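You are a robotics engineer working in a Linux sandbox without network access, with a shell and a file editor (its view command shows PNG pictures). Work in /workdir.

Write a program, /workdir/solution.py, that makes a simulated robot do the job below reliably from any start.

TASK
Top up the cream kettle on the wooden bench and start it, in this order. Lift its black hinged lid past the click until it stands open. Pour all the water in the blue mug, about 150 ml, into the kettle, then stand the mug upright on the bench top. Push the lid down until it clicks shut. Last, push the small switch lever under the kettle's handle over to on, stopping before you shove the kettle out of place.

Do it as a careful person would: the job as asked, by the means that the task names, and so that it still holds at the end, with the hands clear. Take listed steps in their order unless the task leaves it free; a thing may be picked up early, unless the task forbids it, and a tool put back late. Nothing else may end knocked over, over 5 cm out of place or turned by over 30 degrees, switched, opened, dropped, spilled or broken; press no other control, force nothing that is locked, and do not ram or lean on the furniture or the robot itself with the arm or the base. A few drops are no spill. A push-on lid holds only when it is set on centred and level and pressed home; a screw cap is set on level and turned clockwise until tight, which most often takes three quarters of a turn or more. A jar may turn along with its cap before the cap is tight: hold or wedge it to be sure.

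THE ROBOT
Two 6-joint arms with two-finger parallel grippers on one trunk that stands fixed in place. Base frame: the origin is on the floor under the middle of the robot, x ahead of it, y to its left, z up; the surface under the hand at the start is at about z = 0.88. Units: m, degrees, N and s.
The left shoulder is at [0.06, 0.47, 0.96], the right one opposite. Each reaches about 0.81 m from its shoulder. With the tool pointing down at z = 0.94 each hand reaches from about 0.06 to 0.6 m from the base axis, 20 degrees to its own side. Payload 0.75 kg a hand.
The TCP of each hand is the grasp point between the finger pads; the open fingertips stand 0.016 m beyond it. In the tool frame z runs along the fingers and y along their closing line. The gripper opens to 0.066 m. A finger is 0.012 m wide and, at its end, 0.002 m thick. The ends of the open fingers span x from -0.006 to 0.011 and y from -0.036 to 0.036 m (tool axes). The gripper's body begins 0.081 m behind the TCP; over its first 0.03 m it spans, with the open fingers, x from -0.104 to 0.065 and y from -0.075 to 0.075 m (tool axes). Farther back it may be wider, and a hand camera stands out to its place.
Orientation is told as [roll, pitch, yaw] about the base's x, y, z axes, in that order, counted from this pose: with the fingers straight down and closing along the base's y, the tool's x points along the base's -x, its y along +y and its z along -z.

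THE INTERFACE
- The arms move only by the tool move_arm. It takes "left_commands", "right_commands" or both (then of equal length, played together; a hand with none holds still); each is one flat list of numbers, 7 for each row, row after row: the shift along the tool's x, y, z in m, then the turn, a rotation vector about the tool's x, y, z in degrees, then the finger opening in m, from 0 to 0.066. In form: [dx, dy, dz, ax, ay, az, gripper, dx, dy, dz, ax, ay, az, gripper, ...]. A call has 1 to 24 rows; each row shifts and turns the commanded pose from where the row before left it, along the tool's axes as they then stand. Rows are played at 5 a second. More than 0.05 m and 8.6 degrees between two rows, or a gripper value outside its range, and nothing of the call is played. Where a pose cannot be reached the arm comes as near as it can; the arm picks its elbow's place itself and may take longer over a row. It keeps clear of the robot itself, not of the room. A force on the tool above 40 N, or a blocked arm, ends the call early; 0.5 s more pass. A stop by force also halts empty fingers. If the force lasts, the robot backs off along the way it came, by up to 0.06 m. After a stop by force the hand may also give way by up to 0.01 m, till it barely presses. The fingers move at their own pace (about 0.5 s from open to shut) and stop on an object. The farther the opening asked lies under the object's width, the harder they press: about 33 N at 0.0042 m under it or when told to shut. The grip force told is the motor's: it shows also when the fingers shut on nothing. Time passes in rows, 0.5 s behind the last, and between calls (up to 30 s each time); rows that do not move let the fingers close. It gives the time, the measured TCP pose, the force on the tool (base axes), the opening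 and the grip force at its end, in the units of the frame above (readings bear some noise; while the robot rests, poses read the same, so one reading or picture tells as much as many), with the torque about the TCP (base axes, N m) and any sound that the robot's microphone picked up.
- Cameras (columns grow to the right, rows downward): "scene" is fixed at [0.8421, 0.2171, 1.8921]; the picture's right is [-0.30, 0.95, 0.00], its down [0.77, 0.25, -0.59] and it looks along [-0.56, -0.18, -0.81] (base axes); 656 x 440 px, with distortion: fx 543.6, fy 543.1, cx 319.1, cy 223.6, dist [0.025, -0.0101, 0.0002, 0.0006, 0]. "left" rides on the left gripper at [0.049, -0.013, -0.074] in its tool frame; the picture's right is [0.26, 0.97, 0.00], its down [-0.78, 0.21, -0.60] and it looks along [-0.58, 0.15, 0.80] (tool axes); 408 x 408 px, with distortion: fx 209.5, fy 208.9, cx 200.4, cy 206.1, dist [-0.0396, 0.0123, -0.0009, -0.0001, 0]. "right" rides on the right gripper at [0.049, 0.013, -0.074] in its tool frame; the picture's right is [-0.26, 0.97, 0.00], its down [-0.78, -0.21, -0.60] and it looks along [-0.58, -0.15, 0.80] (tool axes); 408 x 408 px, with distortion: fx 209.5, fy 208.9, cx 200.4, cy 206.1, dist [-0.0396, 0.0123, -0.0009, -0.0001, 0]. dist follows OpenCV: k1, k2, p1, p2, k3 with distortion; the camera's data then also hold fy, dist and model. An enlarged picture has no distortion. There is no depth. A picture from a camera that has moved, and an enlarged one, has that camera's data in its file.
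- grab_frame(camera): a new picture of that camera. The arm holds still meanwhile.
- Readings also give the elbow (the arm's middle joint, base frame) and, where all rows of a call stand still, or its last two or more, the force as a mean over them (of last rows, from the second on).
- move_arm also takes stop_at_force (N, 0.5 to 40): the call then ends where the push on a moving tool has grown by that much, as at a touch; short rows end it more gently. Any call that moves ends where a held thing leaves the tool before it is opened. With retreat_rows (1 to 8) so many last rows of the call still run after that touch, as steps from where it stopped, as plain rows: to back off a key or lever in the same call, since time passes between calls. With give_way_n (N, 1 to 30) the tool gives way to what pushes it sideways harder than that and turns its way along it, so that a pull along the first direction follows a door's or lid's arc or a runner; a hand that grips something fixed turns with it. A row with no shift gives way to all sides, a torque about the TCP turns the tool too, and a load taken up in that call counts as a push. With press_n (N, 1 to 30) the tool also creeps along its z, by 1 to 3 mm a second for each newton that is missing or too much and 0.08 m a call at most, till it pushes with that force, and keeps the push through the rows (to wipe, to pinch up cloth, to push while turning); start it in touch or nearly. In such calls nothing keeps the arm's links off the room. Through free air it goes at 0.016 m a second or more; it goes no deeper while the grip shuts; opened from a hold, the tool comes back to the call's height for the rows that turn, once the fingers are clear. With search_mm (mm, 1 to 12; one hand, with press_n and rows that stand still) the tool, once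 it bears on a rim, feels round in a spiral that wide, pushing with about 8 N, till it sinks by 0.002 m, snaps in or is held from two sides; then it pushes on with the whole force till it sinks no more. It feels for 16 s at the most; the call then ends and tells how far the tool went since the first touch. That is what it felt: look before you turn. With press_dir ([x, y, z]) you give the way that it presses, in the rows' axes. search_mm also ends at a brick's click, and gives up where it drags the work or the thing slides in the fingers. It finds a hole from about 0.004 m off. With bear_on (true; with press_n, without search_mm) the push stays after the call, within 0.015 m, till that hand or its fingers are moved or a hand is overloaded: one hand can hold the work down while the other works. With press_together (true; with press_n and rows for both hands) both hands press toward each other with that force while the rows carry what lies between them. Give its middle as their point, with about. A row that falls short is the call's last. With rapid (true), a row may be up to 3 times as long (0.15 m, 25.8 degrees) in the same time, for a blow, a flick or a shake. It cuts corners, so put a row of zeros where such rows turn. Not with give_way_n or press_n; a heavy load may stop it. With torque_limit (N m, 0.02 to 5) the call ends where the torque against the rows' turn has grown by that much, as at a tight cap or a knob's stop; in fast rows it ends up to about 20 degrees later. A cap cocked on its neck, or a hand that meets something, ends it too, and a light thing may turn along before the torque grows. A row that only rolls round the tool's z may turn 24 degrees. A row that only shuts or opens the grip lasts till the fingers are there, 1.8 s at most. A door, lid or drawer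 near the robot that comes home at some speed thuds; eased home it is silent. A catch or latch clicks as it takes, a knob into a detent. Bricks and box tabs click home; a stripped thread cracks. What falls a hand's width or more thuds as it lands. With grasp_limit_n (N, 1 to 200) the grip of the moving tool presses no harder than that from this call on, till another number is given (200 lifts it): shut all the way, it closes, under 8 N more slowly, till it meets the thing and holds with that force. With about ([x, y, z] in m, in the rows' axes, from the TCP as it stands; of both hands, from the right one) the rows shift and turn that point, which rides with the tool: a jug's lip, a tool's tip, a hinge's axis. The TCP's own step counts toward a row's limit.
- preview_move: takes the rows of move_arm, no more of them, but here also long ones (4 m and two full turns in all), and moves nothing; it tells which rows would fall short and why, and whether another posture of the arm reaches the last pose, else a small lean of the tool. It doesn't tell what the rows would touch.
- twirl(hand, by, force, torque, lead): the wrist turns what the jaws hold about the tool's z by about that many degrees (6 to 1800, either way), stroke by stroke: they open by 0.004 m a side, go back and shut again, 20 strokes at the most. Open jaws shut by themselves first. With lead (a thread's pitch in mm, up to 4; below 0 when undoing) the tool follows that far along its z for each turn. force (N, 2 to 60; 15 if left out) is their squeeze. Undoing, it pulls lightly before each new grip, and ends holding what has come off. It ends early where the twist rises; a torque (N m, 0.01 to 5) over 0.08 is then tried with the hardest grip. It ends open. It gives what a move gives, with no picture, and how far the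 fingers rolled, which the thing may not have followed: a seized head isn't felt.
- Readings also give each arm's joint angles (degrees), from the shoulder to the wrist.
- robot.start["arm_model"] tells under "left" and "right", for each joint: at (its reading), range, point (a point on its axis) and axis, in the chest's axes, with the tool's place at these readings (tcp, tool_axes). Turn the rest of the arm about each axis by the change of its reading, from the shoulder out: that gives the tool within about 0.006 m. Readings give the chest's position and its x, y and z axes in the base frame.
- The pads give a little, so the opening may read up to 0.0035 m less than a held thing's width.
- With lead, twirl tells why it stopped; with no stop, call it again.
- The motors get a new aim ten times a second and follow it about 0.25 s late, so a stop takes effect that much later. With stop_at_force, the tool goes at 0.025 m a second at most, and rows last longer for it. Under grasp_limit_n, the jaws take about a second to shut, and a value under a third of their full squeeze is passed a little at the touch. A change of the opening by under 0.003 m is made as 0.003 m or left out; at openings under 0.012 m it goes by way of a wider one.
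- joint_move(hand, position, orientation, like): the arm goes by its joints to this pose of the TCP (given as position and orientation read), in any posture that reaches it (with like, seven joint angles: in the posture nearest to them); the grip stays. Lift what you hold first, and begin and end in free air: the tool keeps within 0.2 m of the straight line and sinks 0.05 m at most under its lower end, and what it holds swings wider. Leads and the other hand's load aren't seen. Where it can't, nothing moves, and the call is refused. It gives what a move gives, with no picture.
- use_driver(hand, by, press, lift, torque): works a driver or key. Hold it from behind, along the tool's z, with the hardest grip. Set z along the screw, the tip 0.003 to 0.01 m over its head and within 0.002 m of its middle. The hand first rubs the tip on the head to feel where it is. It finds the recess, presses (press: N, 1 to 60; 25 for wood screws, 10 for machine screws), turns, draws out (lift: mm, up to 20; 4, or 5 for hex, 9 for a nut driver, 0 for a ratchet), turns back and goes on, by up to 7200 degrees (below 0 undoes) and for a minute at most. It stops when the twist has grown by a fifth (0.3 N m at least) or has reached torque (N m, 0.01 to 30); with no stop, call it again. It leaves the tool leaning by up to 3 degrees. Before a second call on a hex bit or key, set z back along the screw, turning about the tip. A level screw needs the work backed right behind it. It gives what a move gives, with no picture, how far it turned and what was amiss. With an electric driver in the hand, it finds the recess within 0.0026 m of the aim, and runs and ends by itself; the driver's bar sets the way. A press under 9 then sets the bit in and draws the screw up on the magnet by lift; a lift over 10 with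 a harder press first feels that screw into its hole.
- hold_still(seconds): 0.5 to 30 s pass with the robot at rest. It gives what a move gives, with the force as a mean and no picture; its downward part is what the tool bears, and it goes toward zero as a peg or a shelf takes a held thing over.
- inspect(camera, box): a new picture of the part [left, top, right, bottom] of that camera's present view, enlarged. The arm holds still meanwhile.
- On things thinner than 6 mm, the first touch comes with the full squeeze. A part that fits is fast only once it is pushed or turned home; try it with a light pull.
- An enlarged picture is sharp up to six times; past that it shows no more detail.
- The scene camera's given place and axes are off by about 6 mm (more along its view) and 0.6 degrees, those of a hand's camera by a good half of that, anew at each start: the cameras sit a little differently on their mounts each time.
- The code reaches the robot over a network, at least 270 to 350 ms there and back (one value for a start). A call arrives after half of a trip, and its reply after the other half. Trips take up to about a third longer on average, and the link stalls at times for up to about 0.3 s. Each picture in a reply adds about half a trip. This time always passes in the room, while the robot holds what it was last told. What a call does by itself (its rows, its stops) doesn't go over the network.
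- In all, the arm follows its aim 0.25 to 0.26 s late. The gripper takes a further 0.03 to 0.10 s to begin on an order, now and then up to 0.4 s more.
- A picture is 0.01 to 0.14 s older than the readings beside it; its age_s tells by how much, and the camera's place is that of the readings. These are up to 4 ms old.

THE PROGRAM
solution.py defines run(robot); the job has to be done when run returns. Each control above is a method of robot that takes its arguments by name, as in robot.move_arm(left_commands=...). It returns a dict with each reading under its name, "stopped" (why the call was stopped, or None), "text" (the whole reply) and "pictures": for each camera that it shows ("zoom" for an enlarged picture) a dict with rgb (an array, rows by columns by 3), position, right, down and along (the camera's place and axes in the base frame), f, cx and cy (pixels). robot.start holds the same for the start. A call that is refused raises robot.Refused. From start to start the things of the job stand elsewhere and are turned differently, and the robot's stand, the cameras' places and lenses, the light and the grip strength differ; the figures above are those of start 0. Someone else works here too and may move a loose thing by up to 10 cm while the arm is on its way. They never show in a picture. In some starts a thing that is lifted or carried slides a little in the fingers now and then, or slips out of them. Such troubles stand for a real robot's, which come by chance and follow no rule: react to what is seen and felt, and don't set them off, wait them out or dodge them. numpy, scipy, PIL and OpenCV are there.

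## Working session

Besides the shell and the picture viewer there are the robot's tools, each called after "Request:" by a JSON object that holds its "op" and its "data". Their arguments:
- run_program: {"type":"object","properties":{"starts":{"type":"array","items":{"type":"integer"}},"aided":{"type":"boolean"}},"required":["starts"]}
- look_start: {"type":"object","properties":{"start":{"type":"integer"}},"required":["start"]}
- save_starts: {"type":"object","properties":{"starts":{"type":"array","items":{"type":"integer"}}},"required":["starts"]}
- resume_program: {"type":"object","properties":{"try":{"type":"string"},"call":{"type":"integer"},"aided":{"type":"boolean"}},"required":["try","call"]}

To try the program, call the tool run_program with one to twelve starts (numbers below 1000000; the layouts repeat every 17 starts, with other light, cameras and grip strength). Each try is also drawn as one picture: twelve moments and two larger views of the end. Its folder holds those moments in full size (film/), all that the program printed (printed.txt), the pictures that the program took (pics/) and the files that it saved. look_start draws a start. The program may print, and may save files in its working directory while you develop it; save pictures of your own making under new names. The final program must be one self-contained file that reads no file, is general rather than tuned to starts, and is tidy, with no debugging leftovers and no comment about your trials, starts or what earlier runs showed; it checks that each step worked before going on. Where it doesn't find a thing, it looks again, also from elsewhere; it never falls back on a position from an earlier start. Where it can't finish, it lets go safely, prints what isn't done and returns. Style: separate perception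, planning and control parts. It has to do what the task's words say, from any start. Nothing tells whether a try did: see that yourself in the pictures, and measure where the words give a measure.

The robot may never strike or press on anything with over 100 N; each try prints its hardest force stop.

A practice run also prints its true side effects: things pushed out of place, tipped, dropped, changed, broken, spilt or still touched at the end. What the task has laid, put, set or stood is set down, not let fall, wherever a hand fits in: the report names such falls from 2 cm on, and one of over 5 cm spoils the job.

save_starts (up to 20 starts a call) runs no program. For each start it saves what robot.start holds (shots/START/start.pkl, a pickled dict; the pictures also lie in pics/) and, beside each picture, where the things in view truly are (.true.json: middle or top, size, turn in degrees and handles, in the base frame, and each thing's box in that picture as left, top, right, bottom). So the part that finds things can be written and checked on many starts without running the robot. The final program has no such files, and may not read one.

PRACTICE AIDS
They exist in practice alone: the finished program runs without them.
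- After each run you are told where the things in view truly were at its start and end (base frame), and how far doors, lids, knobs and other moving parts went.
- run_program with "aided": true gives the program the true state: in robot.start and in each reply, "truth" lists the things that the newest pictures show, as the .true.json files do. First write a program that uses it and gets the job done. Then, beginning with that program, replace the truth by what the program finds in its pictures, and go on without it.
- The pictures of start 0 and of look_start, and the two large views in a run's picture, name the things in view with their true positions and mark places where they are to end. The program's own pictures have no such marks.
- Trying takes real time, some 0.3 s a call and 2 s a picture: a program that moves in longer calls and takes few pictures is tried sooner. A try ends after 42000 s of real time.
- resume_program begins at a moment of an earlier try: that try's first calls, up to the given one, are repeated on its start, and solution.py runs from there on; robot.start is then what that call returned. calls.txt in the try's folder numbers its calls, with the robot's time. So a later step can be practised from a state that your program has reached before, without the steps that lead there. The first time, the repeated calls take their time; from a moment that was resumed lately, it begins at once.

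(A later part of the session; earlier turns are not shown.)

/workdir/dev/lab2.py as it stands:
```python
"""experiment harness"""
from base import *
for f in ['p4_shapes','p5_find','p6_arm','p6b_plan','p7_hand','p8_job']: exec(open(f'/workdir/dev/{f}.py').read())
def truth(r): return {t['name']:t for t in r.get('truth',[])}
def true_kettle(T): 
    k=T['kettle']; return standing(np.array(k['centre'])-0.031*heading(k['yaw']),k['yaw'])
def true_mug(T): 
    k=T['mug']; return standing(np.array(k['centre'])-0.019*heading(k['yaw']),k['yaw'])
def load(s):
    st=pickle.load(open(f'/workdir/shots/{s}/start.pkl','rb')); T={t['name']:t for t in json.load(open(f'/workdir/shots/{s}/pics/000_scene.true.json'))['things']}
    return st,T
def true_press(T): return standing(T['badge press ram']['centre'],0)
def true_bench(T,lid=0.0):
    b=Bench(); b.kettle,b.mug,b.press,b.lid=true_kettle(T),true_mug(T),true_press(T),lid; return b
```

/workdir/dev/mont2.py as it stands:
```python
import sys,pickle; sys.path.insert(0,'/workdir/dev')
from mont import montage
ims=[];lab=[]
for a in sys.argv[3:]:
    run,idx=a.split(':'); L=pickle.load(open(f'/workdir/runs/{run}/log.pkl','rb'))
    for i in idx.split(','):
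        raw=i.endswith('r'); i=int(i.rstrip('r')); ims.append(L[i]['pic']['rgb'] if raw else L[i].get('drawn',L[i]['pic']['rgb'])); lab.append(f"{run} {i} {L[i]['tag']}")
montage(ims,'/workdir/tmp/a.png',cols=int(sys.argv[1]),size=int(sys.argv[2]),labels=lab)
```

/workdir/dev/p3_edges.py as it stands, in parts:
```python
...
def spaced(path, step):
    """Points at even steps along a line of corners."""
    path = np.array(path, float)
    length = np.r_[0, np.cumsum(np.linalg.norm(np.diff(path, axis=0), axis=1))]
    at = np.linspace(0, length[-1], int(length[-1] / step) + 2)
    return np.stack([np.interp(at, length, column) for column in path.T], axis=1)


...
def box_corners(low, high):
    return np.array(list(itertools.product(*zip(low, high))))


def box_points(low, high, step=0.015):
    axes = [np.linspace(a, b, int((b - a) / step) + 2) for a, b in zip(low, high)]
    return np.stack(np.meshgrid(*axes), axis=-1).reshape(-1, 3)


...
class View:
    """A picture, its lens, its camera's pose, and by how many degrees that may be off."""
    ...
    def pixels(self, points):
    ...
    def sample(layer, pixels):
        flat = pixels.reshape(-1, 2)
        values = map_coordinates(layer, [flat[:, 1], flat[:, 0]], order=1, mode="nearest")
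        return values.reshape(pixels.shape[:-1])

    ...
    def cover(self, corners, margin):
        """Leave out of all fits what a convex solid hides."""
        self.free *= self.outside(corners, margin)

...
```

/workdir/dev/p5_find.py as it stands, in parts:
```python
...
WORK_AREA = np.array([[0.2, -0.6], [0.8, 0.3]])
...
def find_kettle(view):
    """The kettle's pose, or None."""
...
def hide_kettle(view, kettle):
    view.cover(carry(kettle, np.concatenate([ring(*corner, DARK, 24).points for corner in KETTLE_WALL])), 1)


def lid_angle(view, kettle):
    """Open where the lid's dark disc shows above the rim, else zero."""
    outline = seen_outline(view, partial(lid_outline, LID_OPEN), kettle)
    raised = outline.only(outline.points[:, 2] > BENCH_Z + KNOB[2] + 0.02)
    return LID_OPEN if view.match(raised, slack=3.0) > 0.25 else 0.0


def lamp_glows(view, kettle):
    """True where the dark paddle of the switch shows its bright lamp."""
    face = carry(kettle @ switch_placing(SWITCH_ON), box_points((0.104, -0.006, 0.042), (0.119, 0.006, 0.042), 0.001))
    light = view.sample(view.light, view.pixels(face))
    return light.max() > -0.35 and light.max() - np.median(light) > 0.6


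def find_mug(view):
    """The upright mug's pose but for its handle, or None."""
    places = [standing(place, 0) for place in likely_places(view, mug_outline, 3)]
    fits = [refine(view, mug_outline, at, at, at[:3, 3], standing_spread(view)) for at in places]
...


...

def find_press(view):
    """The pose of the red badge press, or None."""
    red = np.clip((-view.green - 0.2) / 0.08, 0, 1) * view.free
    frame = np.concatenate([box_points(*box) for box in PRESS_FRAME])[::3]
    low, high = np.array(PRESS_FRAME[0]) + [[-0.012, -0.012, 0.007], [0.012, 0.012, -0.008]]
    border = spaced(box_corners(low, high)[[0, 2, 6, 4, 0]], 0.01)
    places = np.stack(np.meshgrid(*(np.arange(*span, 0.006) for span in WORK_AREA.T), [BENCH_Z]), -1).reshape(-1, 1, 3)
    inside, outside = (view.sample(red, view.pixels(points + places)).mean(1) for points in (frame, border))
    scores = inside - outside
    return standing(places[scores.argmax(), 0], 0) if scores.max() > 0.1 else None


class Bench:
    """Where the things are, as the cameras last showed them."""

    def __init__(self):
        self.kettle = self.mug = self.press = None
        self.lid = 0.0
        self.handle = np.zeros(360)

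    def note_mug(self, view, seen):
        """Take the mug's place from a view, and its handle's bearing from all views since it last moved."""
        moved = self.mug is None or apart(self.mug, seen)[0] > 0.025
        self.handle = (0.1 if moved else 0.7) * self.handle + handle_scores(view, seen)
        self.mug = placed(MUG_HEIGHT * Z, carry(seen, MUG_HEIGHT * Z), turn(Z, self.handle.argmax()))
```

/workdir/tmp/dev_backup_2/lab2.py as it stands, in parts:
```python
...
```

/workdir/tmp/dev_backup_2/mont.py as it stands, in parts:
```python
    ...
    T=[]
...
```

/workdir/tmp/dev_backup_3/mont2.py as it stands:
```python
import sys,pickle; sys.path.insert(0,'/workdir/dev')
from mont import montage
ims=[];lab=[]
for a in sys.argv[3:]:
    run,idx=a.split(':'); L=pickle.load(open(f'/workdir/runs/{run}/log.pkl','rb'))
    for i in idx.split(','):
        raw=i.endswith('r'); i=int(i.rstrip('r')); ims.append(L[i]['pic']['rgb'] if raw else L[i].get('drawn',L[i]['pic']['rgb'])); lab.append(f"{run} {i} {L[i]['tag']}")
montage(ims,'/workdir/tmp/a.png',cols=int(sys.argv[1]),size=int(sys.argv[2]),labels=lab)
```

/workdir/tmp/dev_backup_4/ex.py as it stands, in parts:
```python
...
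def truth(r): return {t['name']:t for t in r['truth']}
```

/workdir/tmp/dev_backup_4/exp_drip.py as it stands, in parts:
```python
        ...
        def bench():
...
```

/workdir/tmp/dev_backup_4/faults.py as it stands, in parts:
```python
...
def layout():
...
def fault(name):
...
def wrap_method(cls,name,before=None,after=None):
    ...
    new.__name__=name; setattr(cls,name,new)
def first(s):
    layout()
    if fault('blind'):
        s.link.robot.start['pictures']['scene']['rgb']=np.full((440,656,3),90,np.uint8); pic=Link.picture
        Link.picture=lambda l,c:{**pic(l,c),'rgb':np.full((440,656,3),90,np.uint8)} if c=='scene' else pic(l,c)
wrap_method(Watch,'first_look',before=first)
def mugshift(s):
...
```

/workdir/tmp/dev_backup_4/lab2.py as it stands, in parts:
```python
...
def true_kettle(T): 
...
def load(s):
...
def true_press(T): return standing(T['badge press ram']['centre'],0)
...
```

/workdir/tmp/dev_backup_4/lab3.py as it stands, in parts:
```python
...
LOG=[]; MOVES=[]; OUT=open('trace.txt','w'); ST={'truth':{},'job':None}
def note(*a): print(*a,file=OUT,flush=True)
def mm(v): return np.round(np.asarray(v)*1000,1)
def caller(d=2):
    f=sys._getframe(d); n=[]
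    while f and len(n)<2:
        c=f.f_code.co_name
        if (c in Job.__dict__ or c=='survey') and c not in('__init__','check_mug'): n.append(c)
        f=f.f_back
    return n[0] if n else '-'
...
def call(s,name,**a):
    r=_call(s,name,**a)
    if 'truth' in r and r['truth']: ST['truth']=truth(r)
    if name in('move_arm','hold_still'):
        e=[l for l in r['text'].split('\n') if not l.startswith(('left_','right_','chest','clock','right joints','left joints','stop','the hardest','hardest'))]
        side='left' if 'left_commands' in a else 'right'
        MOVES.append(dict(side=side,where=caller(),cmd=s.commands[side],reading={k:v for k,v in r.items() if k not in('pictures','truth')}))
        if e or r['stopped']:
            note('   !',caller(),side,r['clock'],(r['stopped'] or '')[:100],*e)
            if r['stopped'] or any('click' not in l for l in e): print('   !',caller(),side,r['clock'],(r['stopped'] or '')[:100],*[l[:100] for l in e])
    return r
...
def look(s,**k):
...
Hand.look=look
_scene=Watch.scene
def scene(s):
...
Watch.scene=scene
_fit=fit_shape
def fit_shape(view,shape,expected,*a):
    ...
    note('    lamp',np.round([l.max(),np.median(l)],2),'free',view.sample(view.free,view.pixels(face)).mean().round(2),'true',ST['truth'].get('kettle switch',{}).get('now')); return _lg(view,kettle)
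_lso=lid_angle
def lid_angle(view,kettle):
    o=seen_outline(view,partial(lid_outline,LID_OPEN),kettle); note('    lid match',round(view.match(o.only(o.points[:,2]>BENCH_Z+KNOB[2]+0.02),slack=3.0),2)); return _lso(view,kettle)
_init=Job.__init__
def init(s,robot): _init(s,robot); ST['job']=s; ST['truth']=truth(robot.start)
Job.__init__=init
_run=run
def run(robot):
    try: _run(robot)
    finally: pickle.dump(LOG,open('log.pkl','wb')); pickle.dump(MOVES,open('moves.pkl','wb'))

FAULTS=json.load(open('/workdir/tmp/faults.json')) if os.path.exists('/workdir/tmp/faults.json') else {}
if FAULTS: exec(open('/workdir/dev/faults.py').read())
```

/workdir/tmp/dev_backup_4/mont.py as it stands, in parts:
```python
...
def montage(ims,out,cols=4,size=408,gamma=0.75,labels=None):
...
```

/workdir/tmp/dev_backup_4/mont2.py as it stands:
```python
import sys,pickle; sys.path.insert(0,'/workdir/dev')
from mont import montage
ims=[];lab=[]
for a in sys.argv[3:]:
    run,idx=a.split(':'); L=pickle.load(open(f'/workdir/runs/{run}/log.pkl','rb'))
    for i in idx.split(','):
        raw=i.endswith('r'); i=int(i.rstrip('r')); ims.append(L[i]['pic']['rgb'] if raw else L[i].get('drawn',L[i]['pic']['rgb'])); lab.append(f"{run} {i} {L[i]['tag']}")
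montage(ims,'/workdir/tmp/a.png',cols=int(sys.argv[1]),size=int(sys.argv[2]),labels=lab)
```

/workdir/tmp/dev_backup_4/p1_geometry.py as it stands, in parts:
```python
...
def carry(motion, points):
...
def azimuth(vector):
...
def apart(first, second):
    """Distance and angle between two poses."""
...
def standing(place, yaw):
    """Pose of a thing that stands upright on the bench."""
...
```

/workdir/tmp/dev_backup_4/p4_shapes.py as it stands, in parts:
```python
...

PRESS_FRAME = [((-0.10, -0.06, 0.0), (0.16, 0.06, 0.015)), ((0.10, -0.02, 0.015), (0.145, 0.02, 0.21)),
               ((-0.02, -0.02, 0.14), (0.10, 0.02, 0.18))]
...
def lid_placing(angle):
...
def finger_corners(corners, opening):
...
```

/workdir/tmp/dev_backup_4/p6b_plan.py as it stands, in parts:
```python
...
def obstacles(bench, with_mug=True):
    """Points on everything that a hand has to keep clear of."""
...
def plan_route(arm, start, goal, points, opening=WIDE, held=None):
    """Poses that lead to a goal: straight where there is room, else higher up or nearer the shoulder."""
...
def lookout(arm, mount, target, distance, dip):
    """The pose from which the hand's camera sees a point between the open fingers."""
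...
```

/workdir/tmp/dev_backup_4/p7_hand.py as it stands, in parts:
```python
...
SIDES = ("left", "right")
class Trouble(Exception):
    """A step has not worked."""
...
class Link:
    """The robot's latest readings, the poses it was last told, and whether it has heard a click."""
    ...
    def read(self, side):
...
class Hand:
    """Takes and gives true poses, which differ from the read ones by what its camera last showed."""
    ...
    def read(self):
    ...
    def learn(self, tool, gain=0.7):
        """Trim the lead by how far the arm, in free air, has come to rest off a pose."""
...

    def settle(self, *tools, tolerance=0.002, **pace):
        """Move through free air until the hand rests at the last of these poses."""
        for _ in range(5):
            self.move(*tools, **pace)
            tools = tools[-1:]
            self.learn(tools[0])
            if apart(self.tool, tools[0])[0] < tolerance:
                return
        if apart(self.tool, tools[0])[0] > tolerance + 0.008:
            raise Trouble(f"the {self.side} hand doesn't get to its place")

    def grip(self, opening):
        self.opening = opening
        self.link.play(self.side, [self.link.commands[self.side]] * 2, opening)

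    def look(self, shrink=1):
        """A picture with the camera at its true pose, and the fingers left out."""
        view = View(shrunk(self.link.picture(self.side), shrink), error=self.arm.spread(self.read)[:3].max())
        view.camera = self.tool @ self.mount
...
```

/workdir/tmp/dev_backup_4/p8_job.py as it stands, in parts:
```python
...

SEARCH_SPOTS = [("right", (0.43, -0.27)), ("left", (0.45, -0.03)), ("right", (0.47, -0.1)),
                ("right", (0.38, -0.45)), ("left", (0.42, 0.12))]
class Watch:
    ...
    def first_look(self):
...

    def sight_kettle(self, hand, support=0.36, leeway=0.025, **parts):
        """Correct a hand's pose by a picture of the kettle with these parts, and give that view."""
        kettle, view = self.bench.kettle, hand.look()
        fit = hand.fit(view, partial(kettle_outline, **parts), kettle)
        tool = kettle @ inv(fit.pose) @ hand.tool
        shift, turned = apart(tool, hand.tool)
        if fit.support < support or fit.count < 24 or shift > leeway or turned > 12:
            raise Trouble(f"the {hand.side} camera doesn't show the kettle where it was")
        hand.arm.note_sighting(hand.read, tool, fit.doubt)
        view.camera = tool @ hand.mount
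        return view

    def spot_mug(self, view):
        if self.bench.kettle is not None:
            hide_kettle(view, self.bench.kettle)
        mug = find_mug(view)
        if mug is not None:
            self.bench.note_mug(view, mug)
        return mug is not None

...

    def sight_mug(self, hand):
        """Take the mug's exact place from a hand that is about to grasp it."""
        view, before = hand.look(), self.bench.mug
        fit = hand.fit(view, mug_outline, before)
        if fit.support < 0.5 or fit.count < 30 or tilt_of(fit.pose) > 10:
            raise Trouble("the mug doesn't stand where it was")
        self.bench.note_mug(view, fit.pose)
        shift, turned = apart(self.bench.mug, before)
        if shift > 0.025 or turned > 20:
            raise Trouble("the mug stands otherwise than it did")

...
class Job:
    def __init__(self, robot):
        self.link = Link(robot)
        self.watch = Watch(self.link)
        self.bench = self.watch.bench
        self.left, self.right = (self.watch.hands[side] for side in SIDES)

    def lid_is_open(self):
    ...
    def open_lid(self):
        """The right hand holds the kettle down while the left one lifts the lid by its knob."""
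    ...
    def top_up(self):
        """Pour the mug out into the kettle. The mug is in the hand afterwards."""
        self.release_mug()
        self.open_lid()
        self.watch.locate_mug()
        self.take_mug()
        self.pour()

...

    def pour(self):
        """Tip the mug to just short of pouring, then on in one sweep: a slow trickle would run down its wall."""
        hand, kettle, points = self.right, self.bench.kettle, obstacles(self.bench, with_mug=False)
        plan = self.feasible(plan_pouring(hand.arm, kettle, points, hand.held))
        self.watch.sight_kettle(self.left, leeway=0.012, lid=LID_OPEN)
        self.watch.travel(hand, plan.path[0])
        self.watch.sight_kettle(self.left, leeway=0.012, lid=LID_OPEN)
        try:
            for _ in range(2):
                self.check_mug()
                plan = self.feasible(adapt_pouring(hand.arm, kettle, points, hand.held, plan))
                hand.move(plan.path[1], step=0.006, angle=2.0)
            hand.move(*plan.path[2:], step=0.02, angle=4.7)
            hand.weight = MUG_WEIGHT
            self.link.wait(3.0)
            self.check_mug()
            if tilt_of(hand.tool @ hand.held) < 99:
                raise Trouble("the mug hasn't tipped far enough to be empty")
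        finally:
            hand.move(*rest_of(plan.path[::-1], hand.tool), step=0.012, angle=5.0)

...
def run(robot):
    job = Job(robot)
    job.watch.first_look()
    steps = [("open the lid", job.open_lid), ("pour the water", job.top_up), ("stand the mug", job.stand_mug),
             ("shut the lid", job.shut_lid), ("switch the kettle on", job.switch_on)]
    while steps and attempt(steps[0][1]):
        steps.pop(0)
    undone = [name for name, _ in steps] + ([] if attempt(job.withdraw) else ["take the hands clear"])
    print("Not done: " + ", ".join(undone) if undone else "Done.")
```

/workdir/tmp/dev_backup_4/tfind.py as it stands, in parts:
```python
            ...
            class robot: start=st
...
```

```bash
cd /workdir/dev; python3 - <<'E'
s=open('p5_find.py').read()
old=s[s.index('def lid_angle'):s.index('def lamp_glows')]
new='''def lid_angle(view, kettle):
    """Open where the lid's dark disc shows above the rim, else zero: short of open it falls back."""
    disc = carry(kettle @ lid_placing(LID_OPEN), box_points((-0.03, -0.033, 0.218), (0.01, 0.033, 0.218), 0.005))
    light, green, free = (view.sample(layer, view.pixels(disc)) for layer in (view.light, view.green, view.free))
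    return LID_OPEN if (free * ((light < -0.7) & (green > -0.15))).mean() > 0.75 else 0.0


'''
s=s.replace(old,new)
old=s[s.index('def find_press'):s.index('class Bench')]
new='''def find_press(view):
    """The pose of the red badge press, or None."""
    red = np.clip((-view.green - 0.22) / 0.04, -0.5, 1) * view.free
    frame = np.concatenate([box_points(*box) for box in PRESS_FRAME])[::3]
    low, high = np.array(PRESS_FRAME[0]) + [[-0.012, -0.012, 0.007], [0.012, 0.012, -0.008]]
    border = spaced(box_corners(low, high)[[0, 2, 6, 4, 0]], 0.01)
    places = np.stack(np.meshgrid(*(np.arange(*span, 0.006) for span in WORK_AREA.T), [BENCH_Z]), -1).reshape(-1, 1, 3)
    inside, outside = (view.sample(red, view.pixels(points + places)) for points in (frame, border))
    scores = inside.mean(1) - np.maximum(outside, 0).mean(1)
    return standing(places[scores.argmax(), 0], 0) if scores.max() > 0.15 else None


'''
s=s.replace(old,new)
open('p5_find.py','w').write(s)

s=open('p8_job.py').read()
old=s[s.index('SEARCH_SPOTS ='):s.index('    def sight_kettle')]
new='''OVERVIEW = np.array([0.56, -0.32, BENCH_Z + 0.2])
SEARCH_SPOTS = [("right", (0.43, -0.27)), ("left", (0.45, -0.03)), ("right", (0.47, -0.1)),
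                ("right", (0.38, -0.45)), ("left", (0.42, 0.12))]


class Watch:
    """Moves the hands through free air, and takes the pictures that keep the bench's state up to date."""

    def __init__(self, link):
        self.link, self.bench, self.surveyed = link, Bench(), None
        self.left, self.right = Hand(link, "left"), Hand(link, "right")
        self.spot_kettle(View(link.robot.start["pictures"]["scene"]))

    def travel(self, hand, goal, tolerance=0.004):
        points = obstacles(self.bench, with_mug=hand.held is None)
        route = plan_route(hand.arm, hand.tool, goal, points, hand.opening, hand.held)
        pace = {} if hand.held is None else {"step": 0.012, "angle": 3.0}
        hand.settle(*route, tolerance=tolerance, **pace)

    def face(self, hand, target, distance, dip):
        hand.opening = WIDE
        self.travel(hand, lookout(hand.arm, hand.mount, target, distance, dip), tolerance=0.02)

    def stand_by(self):
        """Take the hands to where they are clear of the work and see the whole kettle."""
        for hand in (self.left, self.right):
            if self.bench.kettle is not None and hand.held is None:
                self.face(hand, carry(self.bench.kettle, 0.18 * Z), 0.36, 55)

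    def views(self):
        """Pictures of the bench from one viewpoint after another."""
        yield View(self.link.picture("scene"))
        for side, spot in SEARCH_SPOTS:
            hand = getattr(self, side)
            self.face(hand, np.array([*spot, BENCH_Z + 0.08]), 0.42, 66)
            yield hand.look()

    def survey(self):
        """With both hands clear, see the kettle: where it was, or else wherever it is."""
        if self.surveyed is self.link.reading or self.bench.kettle is not None and self.look_over_kettle():
            return
        if not any(self.spot_kettle(view) and self.look_over_kettle() for view in self.views()):
            raise Trouble("the kettle isn't to be seen")

    def spot_kettle(self, view):
        kettle = find_kettle(view)
        if kettle is not None:
            self.bench.kettle = kettle
        return kettle is not None

    def look_over_kettle(self):
        """Correct both hands by the kettle, and see how its lid stands.

        Until the left hand has been corrected once, it only tells which way the handle points.
        From then on it follows the kettle's place too.
        """
        self.stand_by()
        view, before = self.left.look(), self.bench.kettle
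        kettle = find_kettle(view)
        if kettle is None:
            return False
        if self.surveyed is not None or apart(kettle, before)[0] > 0.07:
            self.bench.kettle = kettle
        elif apart(kettle, before)[1] > 10:
            self.bench.kettle = standing(before[:2, 3], azimuth(kettle[:, 0]))
        if apart(self.bench.kettle, before)[0] > 0.02:
            self.stand_by()
        try:
            self.sight_kettle(self.right, support=0.55, leeway=0.05)
            self.bench.lid = lid_angle(self.sight_kettle(self.left, support=0.55, leeway=0.05), self.bench.kettle)
        except Trouble:
            return False
        self.surveyed = self.link.reading
        return True

'''
s=s.replace(old,new)
old=s[s.index('    def spot_mug'):s.index('    def sight_mug')]
new='''    def scout(self):
        """Look over the right part of the bench, for the press that stands there and for the mug."""
        self.face(self.right, OVERVIEW, 0.46, 55)
        view = self.right.look()
        self.bench.press = find_press(view)
        self.spot_mug(view)

    def spot_mug(self, view):
        hide_kettle(view, self.bench.kettle)
        mug = find_mug(view)
        if mug is not None:
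            self.bench.note_mug(view, mug)
        return mug is not None

    def look_over_mug(self):
        with suppress(Trouble):
            self.face(self.right, carry(self.bench.mug, 0.06 * Z), 0.28, 78)
            return self.spot_mug(self.right.look())
        return False

    def locate_mug(self):
        """See the mug standing upright from close above: where it was, or else wherever it is."""
        if self.bench.mug is not None and self.look_over_mug():
            return
        self.stand_by()
        if not any(self.spot_mug(view) and self.look_over_mug() for view in self.views()):
            raise Trouble("no upright mug is to be seen")

'''
s=s.replace(old,new)
s=s.replace('''        self.left, self.right = (self.watch.hands[side] for side in SIDES)
''','''        self.left, self.right = self.watch.left, self.watch.right
''')
s=s.replace('''        self.open_lid()
        self.watch.locate_mug()
''','''        self.open_lid()
        self.watch.scout()
        self.watch.locate_mug()
''')
s=s.replace('''    job = Job(robot)
    job.watch.first_look()
''','''    job = Job(robot)
''')
s=s.replace('''        self.watch.sight_kettle(self.left, leeway=0.012, lid=LID_OPEN)
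        self.watch.travel(hand, plan.path[0])
        self.watch.sight_kettle(self.left, leeway=0.012, lid=LID_OPEN)
''','''        self.check_kettle()
        self.watch.travel(hand, plan.path[0])
        self.check_kettle()
''')
s=s.replace('''    def pour(self):''','''    def check_kettle(self):
        view = self.watch.sight_kettle(self.left, leeway=0.012, lid=LID_OPEN)
        if lid_angle(view, self.bench.kettle) != LID_OPEN:
            raise Trouble("the lid no longer stands open")

    def pour(self):''')
open('p8_job.py','w').write(s)

s=open('p7_hand.py').read()
old=s[s.index('    def settle('):s.index('    def grip(')]
new='''    def settle(self, *tools, tolerance=0.002, **pace):
        """Move through free air until the hand rests at the last of these poses."""
        trims, goal, before = (self.trim, self.wrist_trim), tools[-1], np.inf
        for path in [tools] + [[goal]] * 4:
            self.move(*path, **pace)
            off = apart(self.tool, goal)[0]
            blocked = "leant on" in self.link.reading["text"] or off > max(tolerance + 0.008, 0.75 * before)
            if blocked:
                break
            self.learn(goal)
            if off < tolerance:
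                return
            before = off
        if blocked or off > tolerance + 0.008:
            self.trim, self.wrist_trim = trims
            raise Trouble(f"the {self.side} hand doesn't get to its place")

'''
s=s.replace(old,new)
open('p7_hand.py','w').write(s)

s=open('lab3.py').read()
a=s.index('_scene=Watch.scene'); b=s.index('_fit=fit_shape')
s=s[:a]+'''_pic=Link.picture
def picture(s,camera):
    p=_pic(s,camera)
    if camera=='scene': LOG.append(dict(tag=caller(),side='scene',pic=p,truth=ST['truth']))
    return p
Link.picture=picture
_fp=find_press
def find_press(view):
    p=_fp(view); T=ST['truth']; k=ST['job'].bench.kettle
    note(len(LOG)-1,'press',None if p is None else mm(p[:2,3]),'err',mm(((p-k)-(true_press(T)-ST['K']))[:2,3]) if p is not None and 'badge press ram' in T else '?'); return p
_settle=Hand.settle
def settle(s,*tools,**k):
    ST['offs']=[]; ST['goal']=tools[-1]
    try: _settle(s,*tools,**k)
    finally: SETTLES.append((caller(),s.side,k.get('tolerance',0.002),ST.pop('offs')))
Hand.settle=settle; SETTLES=[]
_move=Hand.move
def move(s,*a,**k):
    _move(s,*a,**k)
    if 'offs' in ST: ST['offs'].append(round(apart(s.tool,ST['goal'])[0]*1000,1))
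Hand.move=move
'''+s[b:]
a=s.index('_lso=lid_angle'); b=s.index('_init=Job')
s=s[:a]+'''_lso=lid_angle
def lid_angle(view,kettle):
    disc = carry(kettle @ lid_placing(LID_OPEN), box_points((-0.03, -0.033, 0.218), (0.01, 0.033, 0.218), 0.005))
    light, green, free = (view.sample(layer, view.pixels(disc)) for layer in (view.light, view.green, view.free))
    note('    lid dark',round((free * ((light < -0.7) & (green > -0.15))).mean(),2),'true',ST['truth'].get('kettle lid',{}).get('now')); return _lso(view,kettle)
'''+s[b:]
s=s.replace("def init(s,robot): _init(s,robot); ST['job']=s; ST['truth']=truth(robot.start)","def init(s,robot): ST['job']=s; ST['truth']=truth(robot.start); _init(s,robot)")
s=s.replace("pickle.dump(MOVES,open('moves.pkl','wb'))","pickle.dump(MOVES,open('moves.pkl','wb')); pickle.dump(SETTLES,open('settles.pkl','wb'))")
s=s.replace("c=='survey'","c in('survey','scout','locate_mug')").replace("not in('__init__','check_mug')","not in('__init__','check_mug','check_kettle')")
s=s.replace("if 'truth' in r and r['truth']: ST['truth']=truth(r)","if 'truth' in r and r['truth']: ST['truth']={**ST['truth'],**truth(r)}")
open('lab3.py','w').write(s)
s=open('faults.py').read()
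s=s.replace("""def first(s):
    layout()
    if fault('blind'):
        s.link.robot.start['pictures']""","""def first(s,link):
    layout()
    if fault('blind'):
        link.robot.start['pictures']""").replace("wrap_method(Watch,'first_look',before=first)","wrap_method(Watch,'__init__',before=first)")
open('faults.py','w').write(s)
E
echo '{}' > ../tmp/faults.json
cat > ../solution.py <<'E'
import sys; sys.path.insert(0,'/workdir/dev')
import lab3, pickle
def run(robot):
    job=lab3.Job(robot)
    try:
        job.watch.survey(); job.watch.scout(); job.watch.locate_mug()
    finally:
        pickle.dump(lab3.LOG,open('log.pkl','wb')); pickle.dump(lab3.SETTLES,open('settles.pkl','wb'))
E
python3 -c "
import os; os.chdir('/tmp')
import sys; sys.path.insert(0,'/workdir/dev'); import lab3"
```

```text
(no output)
```

Request:
{"op": "run_program", "data": {"starts": [226,218,278,217], "aided": true}}

```text
start 226: the program ran to its end; ended at 18 s after 9 calls; force stops 0; side effects: none; picture: runs/030_start226/film.png
truly, at the start (base frame, m): kettle lid middle [0.399, -0.095, 1.095], turned to -0.0 degrees (shut 0.0, open 82.0); mug middle [0.463, -0.272, 0.927], turned 11.0 degrees; kettle middle [0.4, -0.067, 0.994], turned 90.0 degrees; merchandise bench top [0.565, -0.5, 0.88], turned -90.0 degrees; kettle switch middle [0.497, -0.043, 0.918], turned to -0.0 degrees (shut 0.0, open 14.0); heat press lid middle [0.529, 0.55, 1.217], turned to 55.0 degrees (shut -1.0, open 55.0); badge press ram middle [0.515, -0.45, 1.027], slid to -0.0 (shut 0.0, open 0.078); heat press heat knob middle [0.35, 0.327, 0.932], turned to 0.0 degrees (shut 0.0, open 270.0); badge press lever middle [0.571, -0.45, 1.255], turned to -0.0 degrees (shut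 0.0, open 60.0); heat press power switch middle [0.356, 0.277, 0.934], turned to -12.0 degrees (shut -12.0, open 12.0); badge blank middle [0.3, -0.678, 0.882], turned -90.0 degrees; badge blank middle [0.39, -0.678, 0.882], turned -90.0 degrees; badge blank middle [0.48, -0.678, 0.882], turned -90.0 degrees
truly, at the end (base frame, m): kettle lid middle [0.399, -0.095, 1.095], turned to -0.0 degrees (shut 0.0, open 82.0); mug middle [0.463, -0.272, 0.927], turned 11.0 degrees; kettle middle [0.4, -0.067, 0.994], turned 90.0 degrees; merchandise bench top [0.565, -0.5, 0.88], turned -90.0 degrees; kettle switch middle [0.497, -0.043, 0.918], turned to -0.0 degrees (shut 0.0, open 14.0); badge press ram middle [0.515, -0.45, 1.027], slid to -0.0 (shut 0.0, open 0.078); kettle base middle [0.4, -0.098, 0.891], turned 90.0 degrees; badge press lever middle [0.571, -0.45, 1.255], turned to -0.0 degrees (shut 0.0, open 60.0)
truly, parts that move: kettle lid turns from 0 (shut) to 82 (open) degrees: -0 at the start, -0 to -0 on the way, -0 at the end; kettle switch turns from 0 (shut) to 14 (open) degrees: -0 at the start, -0 to -0 on the way, -0 at the end; heat press lid turns from -1 (shut) to 55 (open) degrees: 55 at the start, 55 to 55 on the way, 55 at the end; badge press ram slides from 0 (shut) to 78 (open) mm: -0 at the start, -0 to -0 on the way, -0 at the end; heat press heat knob turns from 0 (shut) to 270 (open) degrees: 0 at the start, 0 to 0 on the way, 0 at the end; badge press lever turns from 0 (shut) to 60 (open) degrees: -0 at the start, -0 to -0 on the way, -0 at the end; heat press power switch turns from -12 (shut) to 12 (open) degrees: -12 at the start, -12 to -12 on the way, -12 at the end

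start 218: the program ran to its end; ended at 20 s after 9 calls; force stops 0; side effects: none; picture: runs/030_start218/film.png
truly, at the start (base frame, m): kettle lid middle [0.501, 0.003, 1.095], turned to -0.0 degrees (shut 0.0, open 82.0); mug middle [0.579, -0.194, 0.927], turned -95.0 degrees; kettle middle [0.502, 0.031, 0.994], turned 90.0 degrees; merchandise bench top [0.615, -0.45, 0.88], turned -90.0 degrees; kettle switch middle [0.599, 0.055, 0.918], turned to -0.0 degrees (shut 0.0, open 14.0); heat press heat knob middle [0.4, 0.377, 0.932], turned to 0.0 degrees (shut 0.0, open 270.0); heat press power switch middle [0.406, 0.327, 0.934], turned to -12.0 degrees (shut -12.0, open 12.0); badge press ram middle [0.565, -0.4, 1.027], slid to -0.0 (shut 0.0, open 0.078); heat press lid middle [0.579, 0.6, 1.217], turned to 55.0 degrees (shut -1.0, open 55.0); badge blank middle [0.402, -0.58, 0.882], turned -90.0 degrees; badge press lever middle [0.621, -0.4, 1.255], turned to -0.0 degrees (shut 0.0, open 60.0); badge blank middle [0.492, -0.58, 0.882], turned -90.0 degrees; badge blank middle [0.582, -0.58, 0.882], turned -90.0 degrees
truly, at the end (base frame, m): kettle lid middle [0.501, 0.003, 1.095], turned to -0.0 degrees (shut 0.0, open 82.0); mug middle [0.579, -0.194, 0.927], turned -95.0 degrees; kettle middle [0.502, 0.031, 0.994], turned 90.0 degrees; merchandise bench top [0.615, -0.45, 0.88], turned -90.0 degrees; kettle switch middle [0.599, 0.055, 0.918], turned to -0.0 degrees (shut 0.0, open 14.0); badge press ram middle [0.565, -0.4, 1.027], slid to -0.0 (shut 0.0, open 0.078); badge press lever middle [0.621, -0.4, 1.255], turned to -0.0 degrees (shut 0.0, open 60.0); kettle base middle [0.502, 0.0, 0.891], turned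 90.0 degrees; heat press power switch middle [0.406, 0.327, 0.934], turned to -12.0 degrees (shut -12.0, open 12.0); heat press heat knob middle [0.4, 0.377, 0.932], turned to 0.0 degrees (shut 0.0, open 270.0); badge blank middle [0.492, -0.58, 0.882], turned -90.0 degrees; badge blank middle [0.402, -0.58, 0.882], turned -90.0 degrees; badge blank middle [0.582, -0.58, 0.882], turned -90.0 degrees
truly, parts that move: kettle lid turns from 0 (shut) to 82 (open) degrees: -0 at the start, -0 to -0 on the way, -0 at the end; kettle switch turns from 0 (shut) to 14 (open) degrees: -0 at the start, -0 to -0 on the way, -0 at the end; heat press heat knob turns from 0 (shut) to 270 (open) degrees: 0 at the start, 0 to 0 on the way, 0 at the end; heat press power switch turns from -12 (shut) to 12 (open) degrees: -12 at the start, -12 to -12 on the way, -12 at the end; badge press ram slides from 0 (shut) to 78 (open) mm: -0 at the start, -0 to -0 on the way, -0 at the end; heat press lid turns from -1 (shut) to 55 (open) degrees: 55 at the start, 55 to 55 on the way, 55 at the end; badge press lever turns from 0 (shut) to 60 (open) degrees: -0 at the start, -0 to -0 on the way, -0 at the end

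start 278: the program ran to its end; ended at 17 s after 9 calls; force stops 0; side effects: none; picture: runs/030_start278/film.png
truly, at the start (base frame, m): kettle lid middle [0.399, -0.079, 1.095], turned to -0.0 degrees (shut 0.0, open 82.0); mug middle [0.438, -0.25, 0.927], turned -15.0 degrees; kettle middle [0.4, -0.051, 0.994], turned 90.0 degrees; merchandise bench top [0.565, -0.45, 0.88], turned -90.0 degrees; kettle switch middle [0.497, -0.027, 0.918], turned to -0.0 degrees (shut 0.0, open 14.0); heat press heat knob middle [0.35, 0.377, 0.932], turned to 0.0 degrees (shut 0.0, open 270.0); badge press ram middle [0.515, -0.4, 1.027], slid to -0.0 (shut 0.0, open 0.078); heat press lid middle [0.529, 0.6, 1.217], turned to 55.0 degrees (shut -1.0, open 55.0); heat press power switch middle [0.356, 0.327, 0.934], turned to -12.0 degrees (shut -12.0, open 12.0); badge press lever middle [0.571, -0.4, 1.255], turned to -0.0 degrees (shut 0.0, open 60.0); badge blank middle [0.3, -0.662, 0.882], turned -90.0 degrees; badge blank middle [0.39, -0.662, 0.882], turned -90.0 degrees; badge blank middle [0.48, -0.662, 0.882], turned -90.0 degrees
truly, at the end (base frame, m): kettle lid middle [0.399, -0.079, 1.095], turned to -0.0 degrees (shut 0.0, open 82.0); mug middle [0.438, -0.25, 0.927], turned -15.0 degrees; kettle middle [0.4, -0.051, 0.994], turned 90.0 degrees; merchandise bench top [0.565, -0.45, 0.88], turned -90.0 degrees; kettle switch middle [0.497, -0.027, 0.918], turned to -0.0 degrees (shut 0.0, open 14.0); badge press ram middle [0.515, -0.4, 1.027], slid to -0.0 (shut 0.0, open 0.078); badge press lever middle [0.571, -0.4, 1.255], turned to -0.0 degrees (shut 0.0, open 60.0); kettle base middle [0.4, -0.082, 0.891], turned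 90.0 degrees; heat press power switch middle [0.356, 0.327, 0.934], turned to -12.0 degrees (shut -12.0, open 12.0); heat press heat knob middle [0.35, 0.377, 0.932], turned to 0.0 degrees (shut 0.0, open 270.0)
truly, parts that move: kettle lid turns from 0 (shut) to 82 (open) degrees: -0 at the start, -0 to -0 on the way, -0 at the end; kettle switch turns from 0 (shut) to 14 (open) degrees: -0 at the start, -0 to -0 on the way, -0 at the end; heat press heat knob turns from 0 (shut) to 270 (open) degrees: 0 at the start, 0 to 0 on the way, 0 at the end; badge press ram slides from 0 (shut) to 78 (open) mm: -0 at the start, -0 to -0 on the way, -0 at the end; heat press lid turns from -1 (shut) to 55 (open) degrees: 55 at the start, 55 to 55 on the way, 55 at the end; heat press power switch turns from -12 (shut) to 12 (open) degrees: -12 at the start, -12 to -12 on the way, -12 at the end; badge press lever turns from 0 (shut) to 60 (open) degrees: -0 at the start, -0 to -0 on the way, -0 at the end

start 217: the program ran to its end; ended at 18 s after 9 calls; force stops 0; side effects: none; picture: runs/030_start217/film.png
truly, at the start (base frame, m): kettle lid middle [0.449, 0.024, 1.095], turned to -0.0 degrees (shut 0.0, open 82.0); mug middle [0.38, -0.275, 0.927], turned 29.0 degrees; kettle middle [0.45, 0.052, 0.994], turned 90.0 degrees; merchandise bench top [0.615, -0.25, 0.88], turned -90.0 degrees; kettle switch middle [0.547, 0.076, 0.918], turned to -0.0 degrees (shut 0.0, open 14.0); heat press power switch middle [0.406, 0.527, 0.934], turned to -12.0 degrees (shut -12.0, open 12.0); heat press heat knob middle [0.4, 0.577, 0.932], turned to 0.0 degrees (shut 0.0, open 270.0); badge blank middle [0.35, -0.559, 0.882], turned -90.0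 degrees; badge blank middle [0.44, -0.559, 0.882], turned -90.0 degrees; badge blank middle [0.53, -0.559, 0.882], turned -90.0 degrees; badge press ram middle [0.565, -0.2, 1.027], slid to -0.0 (shut 0.0, open 0.078); heat press lid middle [0.579, 0.8, 1.217], turned to 55.0 degrees (shut -1.0, open 55.0); badge press lever middle [0.621, -0.2, 1.255], turned to -0.0 degrees (shut 0.0, open 60.0)
truly, at the end (base frame, m): kettle lid middle [0.449, 0.024, 1.095], turned to -0.0 degrees (shut 0.0, open 82.0); mug middle [0.38, -0.275, 0.927], turned 29.0 degrees; kettle middle [0.45, 0.052, 0.994], turned 90.0 degrees; merchandise bench top [0.615, -0.25, 0.88], turned -90.0 degrees; kettle switch middle [0.547, 0.076, 0.918], turned to -0.0 degrees (shut 0.0, open 14.0); badge press ram middle [0.565, -0.2, 1.027], slid to -0.0 (shut 0.0, open 0.078); badge blank middle [0.35, -0.559, 0.882], turned -90.0 degrees; badge blank middle [0.44, -0.559, 0.882], turned -90.0 degrees; badge press lever middle [0.621, -0.2, 1.255], turned to -0.0 degrees (shut 0.0, open 60.0); kettle base middle [0.45, 0.021, 0.891], turned 90.0 degrees; badge blank middle [0.53, -0.559, 0.882], turned -90.0 degrees
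truly, parts that move: kettle lid turns from 0 (shut) to 82 (open) degrees: -0 at the start, -0 to -0 on the way, -0 at the end; kettle switch turns from 0 (shut) to 14 (open) degrees: -0 at the start, -0 to -0 on the way, -0 at the end; heat press power switch turns from -12 (shut) to 12 (open) degrees: -12 at the start, -12 to -12 on the way, -12 at the end; heat press heat knob turns from 0 (shut) to 270 (open) degrees: 0 at the start, 0 to 0 on the way, 0 at the end; badge press ram slides from 0 (shut) to 78 (open) mm: -0 at the start, -0 to -0 on the way, -0 at the end; heat press lid turns from -1 (shut) to 55 (open) degrees: 55 at the start, 55 to 55 on the way, 55 at the end; badge press lever turns from 0 (shut) to 60 (open) degrees: -0 at the start, -0 to -0 on the way, -0 at the end
```

```bash
cd /workdir; for d in runs/030_*; do echo $d; cut -c1-150 $d/trace.txt; done; python3 dev/mont2.py 4 330 030_start226:3,4 030_start218:3,4 030_start278:3,4 030_start217:3,4
```

```text
runs/030_start217
-1 find kettle (array([437.4,  36.5]), np.float64(89.6)) true (array([450.,  21.]), 90.0, -0.0)
0 find kettle (array([411. ,  21.3]), np.float64(90.5)) true (array([450.,  21.]), 90.0, -0.0)
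1 7.8 survey r sup 0.78 175 shift 9.6 2.7 
2 7.8 survey l sup 0.71 194 shift 9.8 5.5 
    lid dark 0.0 true -0.0
3 press [ 566. -162.] err [13.6 22.5]
    mug [ 360.5 -263.5] 33 0.27 err [9.7 5.3 3.2] 4
    mug [ 356.2 -268. ] 33 0.19 err [5.4 0.7 3.7] 4
runs/030_start218
-1 find kettle (array([496.9,   6.6]), np.float64(90.3)) true (array([502.,   0.]), 90.0, -0.0)
0 find kettle (array([485.7,   8.7]), np.float64(91.5)) true (array([502.,   0.]), 90.0, -0.0)
1 8.2 survey r sup 0.87 206 shift 7.9 3.4 
2 8.2 survey l sup 0.85 230 shift 7.2 3.5 
    lid dark 0.0 true -0.0
3 press [ 578. -390.] err [18.1  3.4]
    mug [ 584.5 -164.3] -94 0.81 err [9.  4.1 2. ] 1
    mug [ 575.5 -168.7] -93 1.46 err [-0.1 -0.2  5.5] 2
runs/030_start226
-1 find kettle (array([ 400.7, -104.9]), np.float64(90.2)) true (array([400., -98.]), 90.0, -0.0)
0 find kettle (array([ 394.2, -105.5]), np.float64(87.6)) true (array([400., -98.]), 90.0, -0.0)
1 8.0 survey r sup 0.72 170 shift 9.5 4.7 
2 8.0 survey l sup 0.82 226 shift 8.5 2.9 
    lid dark 0.01 true -0.0
3 press [ 530. -438.] err [14.3 18.9]
    mug [ 444.4 -274.2] 17 0.00 err [-0.7  8.4  0.5] 6
    mug [ 448.6 -275.3] 17 0.00 err [3.5 7.2 5.1] 6
runs/030_start278
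-1 find kettle (array([404.9, -81.8]), np.float64(90.4)) true (array([400., -82.]), 90.0, -0.0)
0 find kettle (array([385. , -79.7]), np.float64(91.0)) true (array([400., -82.]), 90.0, -0.0)
1 8.0 survey r sup 0.90 212 shift 21.8 1.1 
2 8.0 survey l sup 0.79 213 shift 10.3 2.8 
    lid dark 0.0 true -0.0
3 press [ 536. -390.] err [16.1  9.8]
    mug [ 417.6 -241.5] -12 0.43 err [-6.9  3.4 13. ] 3
    mug [ 426.6 -244.4] -12 0.52 err [2.1 0.5 9. ] 3
```

View /workdir/tmp/a.png

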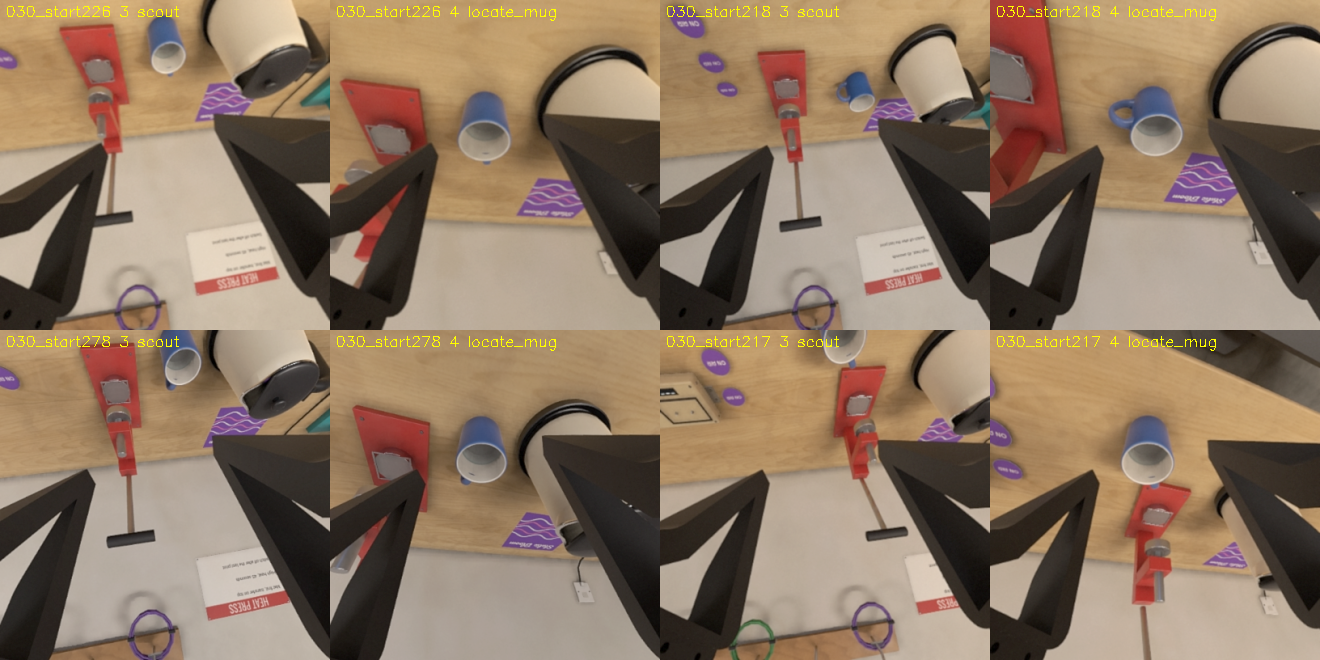

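```bash
cd /workdir/dev; cat > tpress2.py <<'E'
from lab2 import *
import glob
np.set_printoptions(precision=0)
def rect(m,z):
    low,high=np.array(PRESS_FRAME[0])+[[-m,-m,0],[m,m,0]]; return spaced(box_corners(low,high)[[0,2,6,4,0]],0.008)+z*Z
def fp(view):
    red=np.clip((-view.green-0.2)/0.06,0,1)*view.free
    places = np.stack(np.meshgrid(*(np.arange(*span, 0.005) for span in WORK_AREA.T), [BENCH_Z]), -1).reshape(-1, 1, 3)
    a,b=(view.sample(red,view.pixels(rect(m,0.012)+places)).mean(1) for m in (-0.009,0.011)); sc=a-b
    return places[sc.argmax(),0],sc.max()
ims=[]
for d in sorted(sum([glob.glob(f'/workdir/runs/{p}_*') for p in sys.argv[1:]],[])):
    L=pickle.load(open(d+'/log.pkl','rb'))
    for l in L:
        if l['tag']=='scout':
            T=l['truth']; v=View(l['pic']); v.camera=l['camera']
            for finger in finger_corners(np.r_[FINGER,FINGER_ROOT],0.066): v.cover(carry(l['tool'],finger),3)
            P=true_press(T); P[:3,3]+=(l['kettle']-true_kettle(T))[:3,3]
            p,sc=fp(v); print(d[-8:],(p-P[:3,3])[:2]*1000,round(sc,2),(find_press(v)-P)[:2,3]*1000)
            im=cv2.resize(l['pic']['rgb'],None,fx=2,fy=2)
            for q,c in ((P[:3,3],(0,255,0)),(p,(0,255,255))):
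                for u in v.pixels(rect(0,0.015)+q): cv2.circle(im,tuple(np.round(u*2+0.5).astype(int).tolist()),1,c,-1)
            ims.append(im[:400,150:650])
montage(ims,'/workdir/tmp/a.png',cols=4,size=400)
E
python3 tpress2.py 030
```

```text
start217 [13. 20.] 0.73 [14. 23.]
start218 [10.  3.] 0.87 [18.  3.]
start226 [ 4. 17.] 0.76 [14. 19.]
start278 [10.  5.] 0.86 [16. 10.]
```

View /workdir/tmp/a.png

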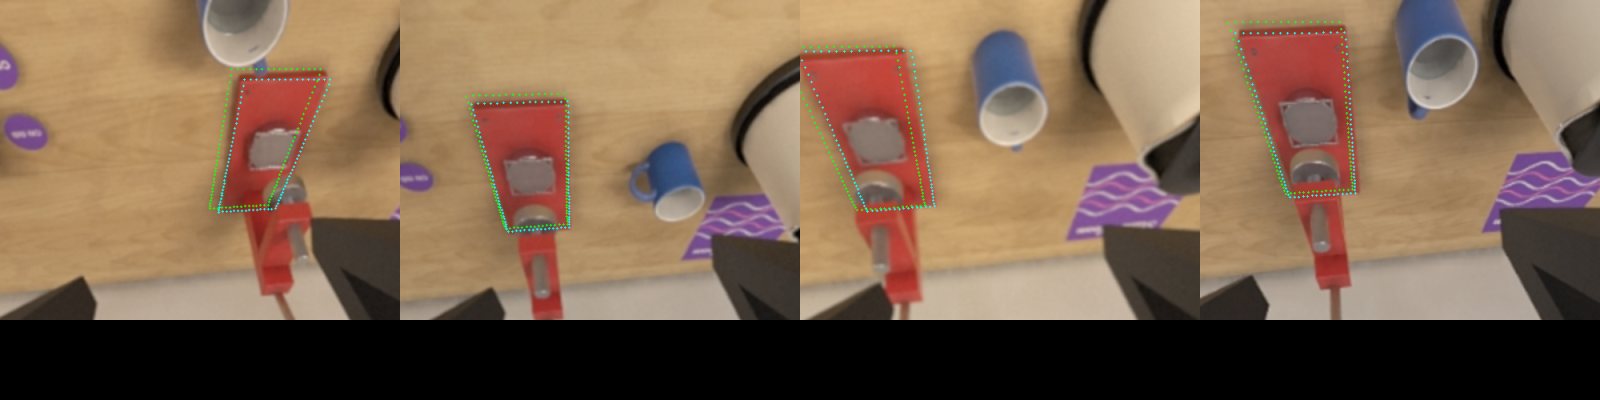

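```bash
cd /workdir/dev; python3 - <<'E'
s=open('p5_find.py').read()
old=s[s.index('def find_press'):s.index('class Bench')]
new='''def find_press(view):
    """The pose of the badge press, or None: it is red just inside the border of its foot, and not outside."""
    red = np.clip((-view.green - 0.2) / 0.06, 0, 1) * view.free
    foot = box_corners(*PRESS_FRAME[0])[[1, 3, 7, 5, 1]]
    places = np.stack(np.meshgrid(*(np.arange(*span, 0.005) for span in WORK_AREA.T), [BENCH_Z]), -1).reshape(-1, 1, 3)
    inside, outside = (view.sample(red, view.pixels(spaced(foot + margin * np.sign(foot) * (X + Y), 0.008) + places))
                       for margin in (-0.009, 0.011))
    scores = inside.mean(1) - outside.mean(1)
    return standing(places[scores.argmax(), 0], 0) if scores.max() > 0.3 else None


'''
s=s.replace(old,new); open('p5_find.py','w').write(s)
s=open('p4_shapes.py').read()
s=s.replace("PRESS_FRAME = [((-0.10, -0.06, 0.0), (0.16, 0.06, 0.015))","PRESS_FRAME = [((-0.093, -0.06, 0.0), (0.167, 0.06, 0.015))"); open('p4_shapes.py','w').write(s)
s=open('p8_job.py').read()
s=s.replace("OVERVIEW = np.array([0.56, -0.32, BENCH_Z + 0.2])","OVERVIEW = np.array([0.53, -0.31, BENCH_Z + 0.13])").replace("self.face(self.right, OVERVIEW, 0.46, 55)","self.face(self.right, OVERVIEW, 0.46, 63)")
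s=s.replace('''        self.spot_kettle(View(link.robot.start["pictures"]["scene"]))
''','''        view = View(link.robot.start["pictures"]["scene"])
        if self.spot_kettle(view):
            self.spot_mug(view)
''')
open('p8_job.py','w').write(s)
E
python3 tpress2.py 030; python3 mont2.py 4 408 030_start226:1 030_start217:1,2 030_start278:1
```

```text
start217 [-2. 20.] 0.71 [ 3. 20.]
start218 [5. 3.] 0.87 [0. 3.]
start226 [-6. 17.] 0.76 [-6. 17.]
start278 [5. 5.] 0.86 [ 0. 10.]
```

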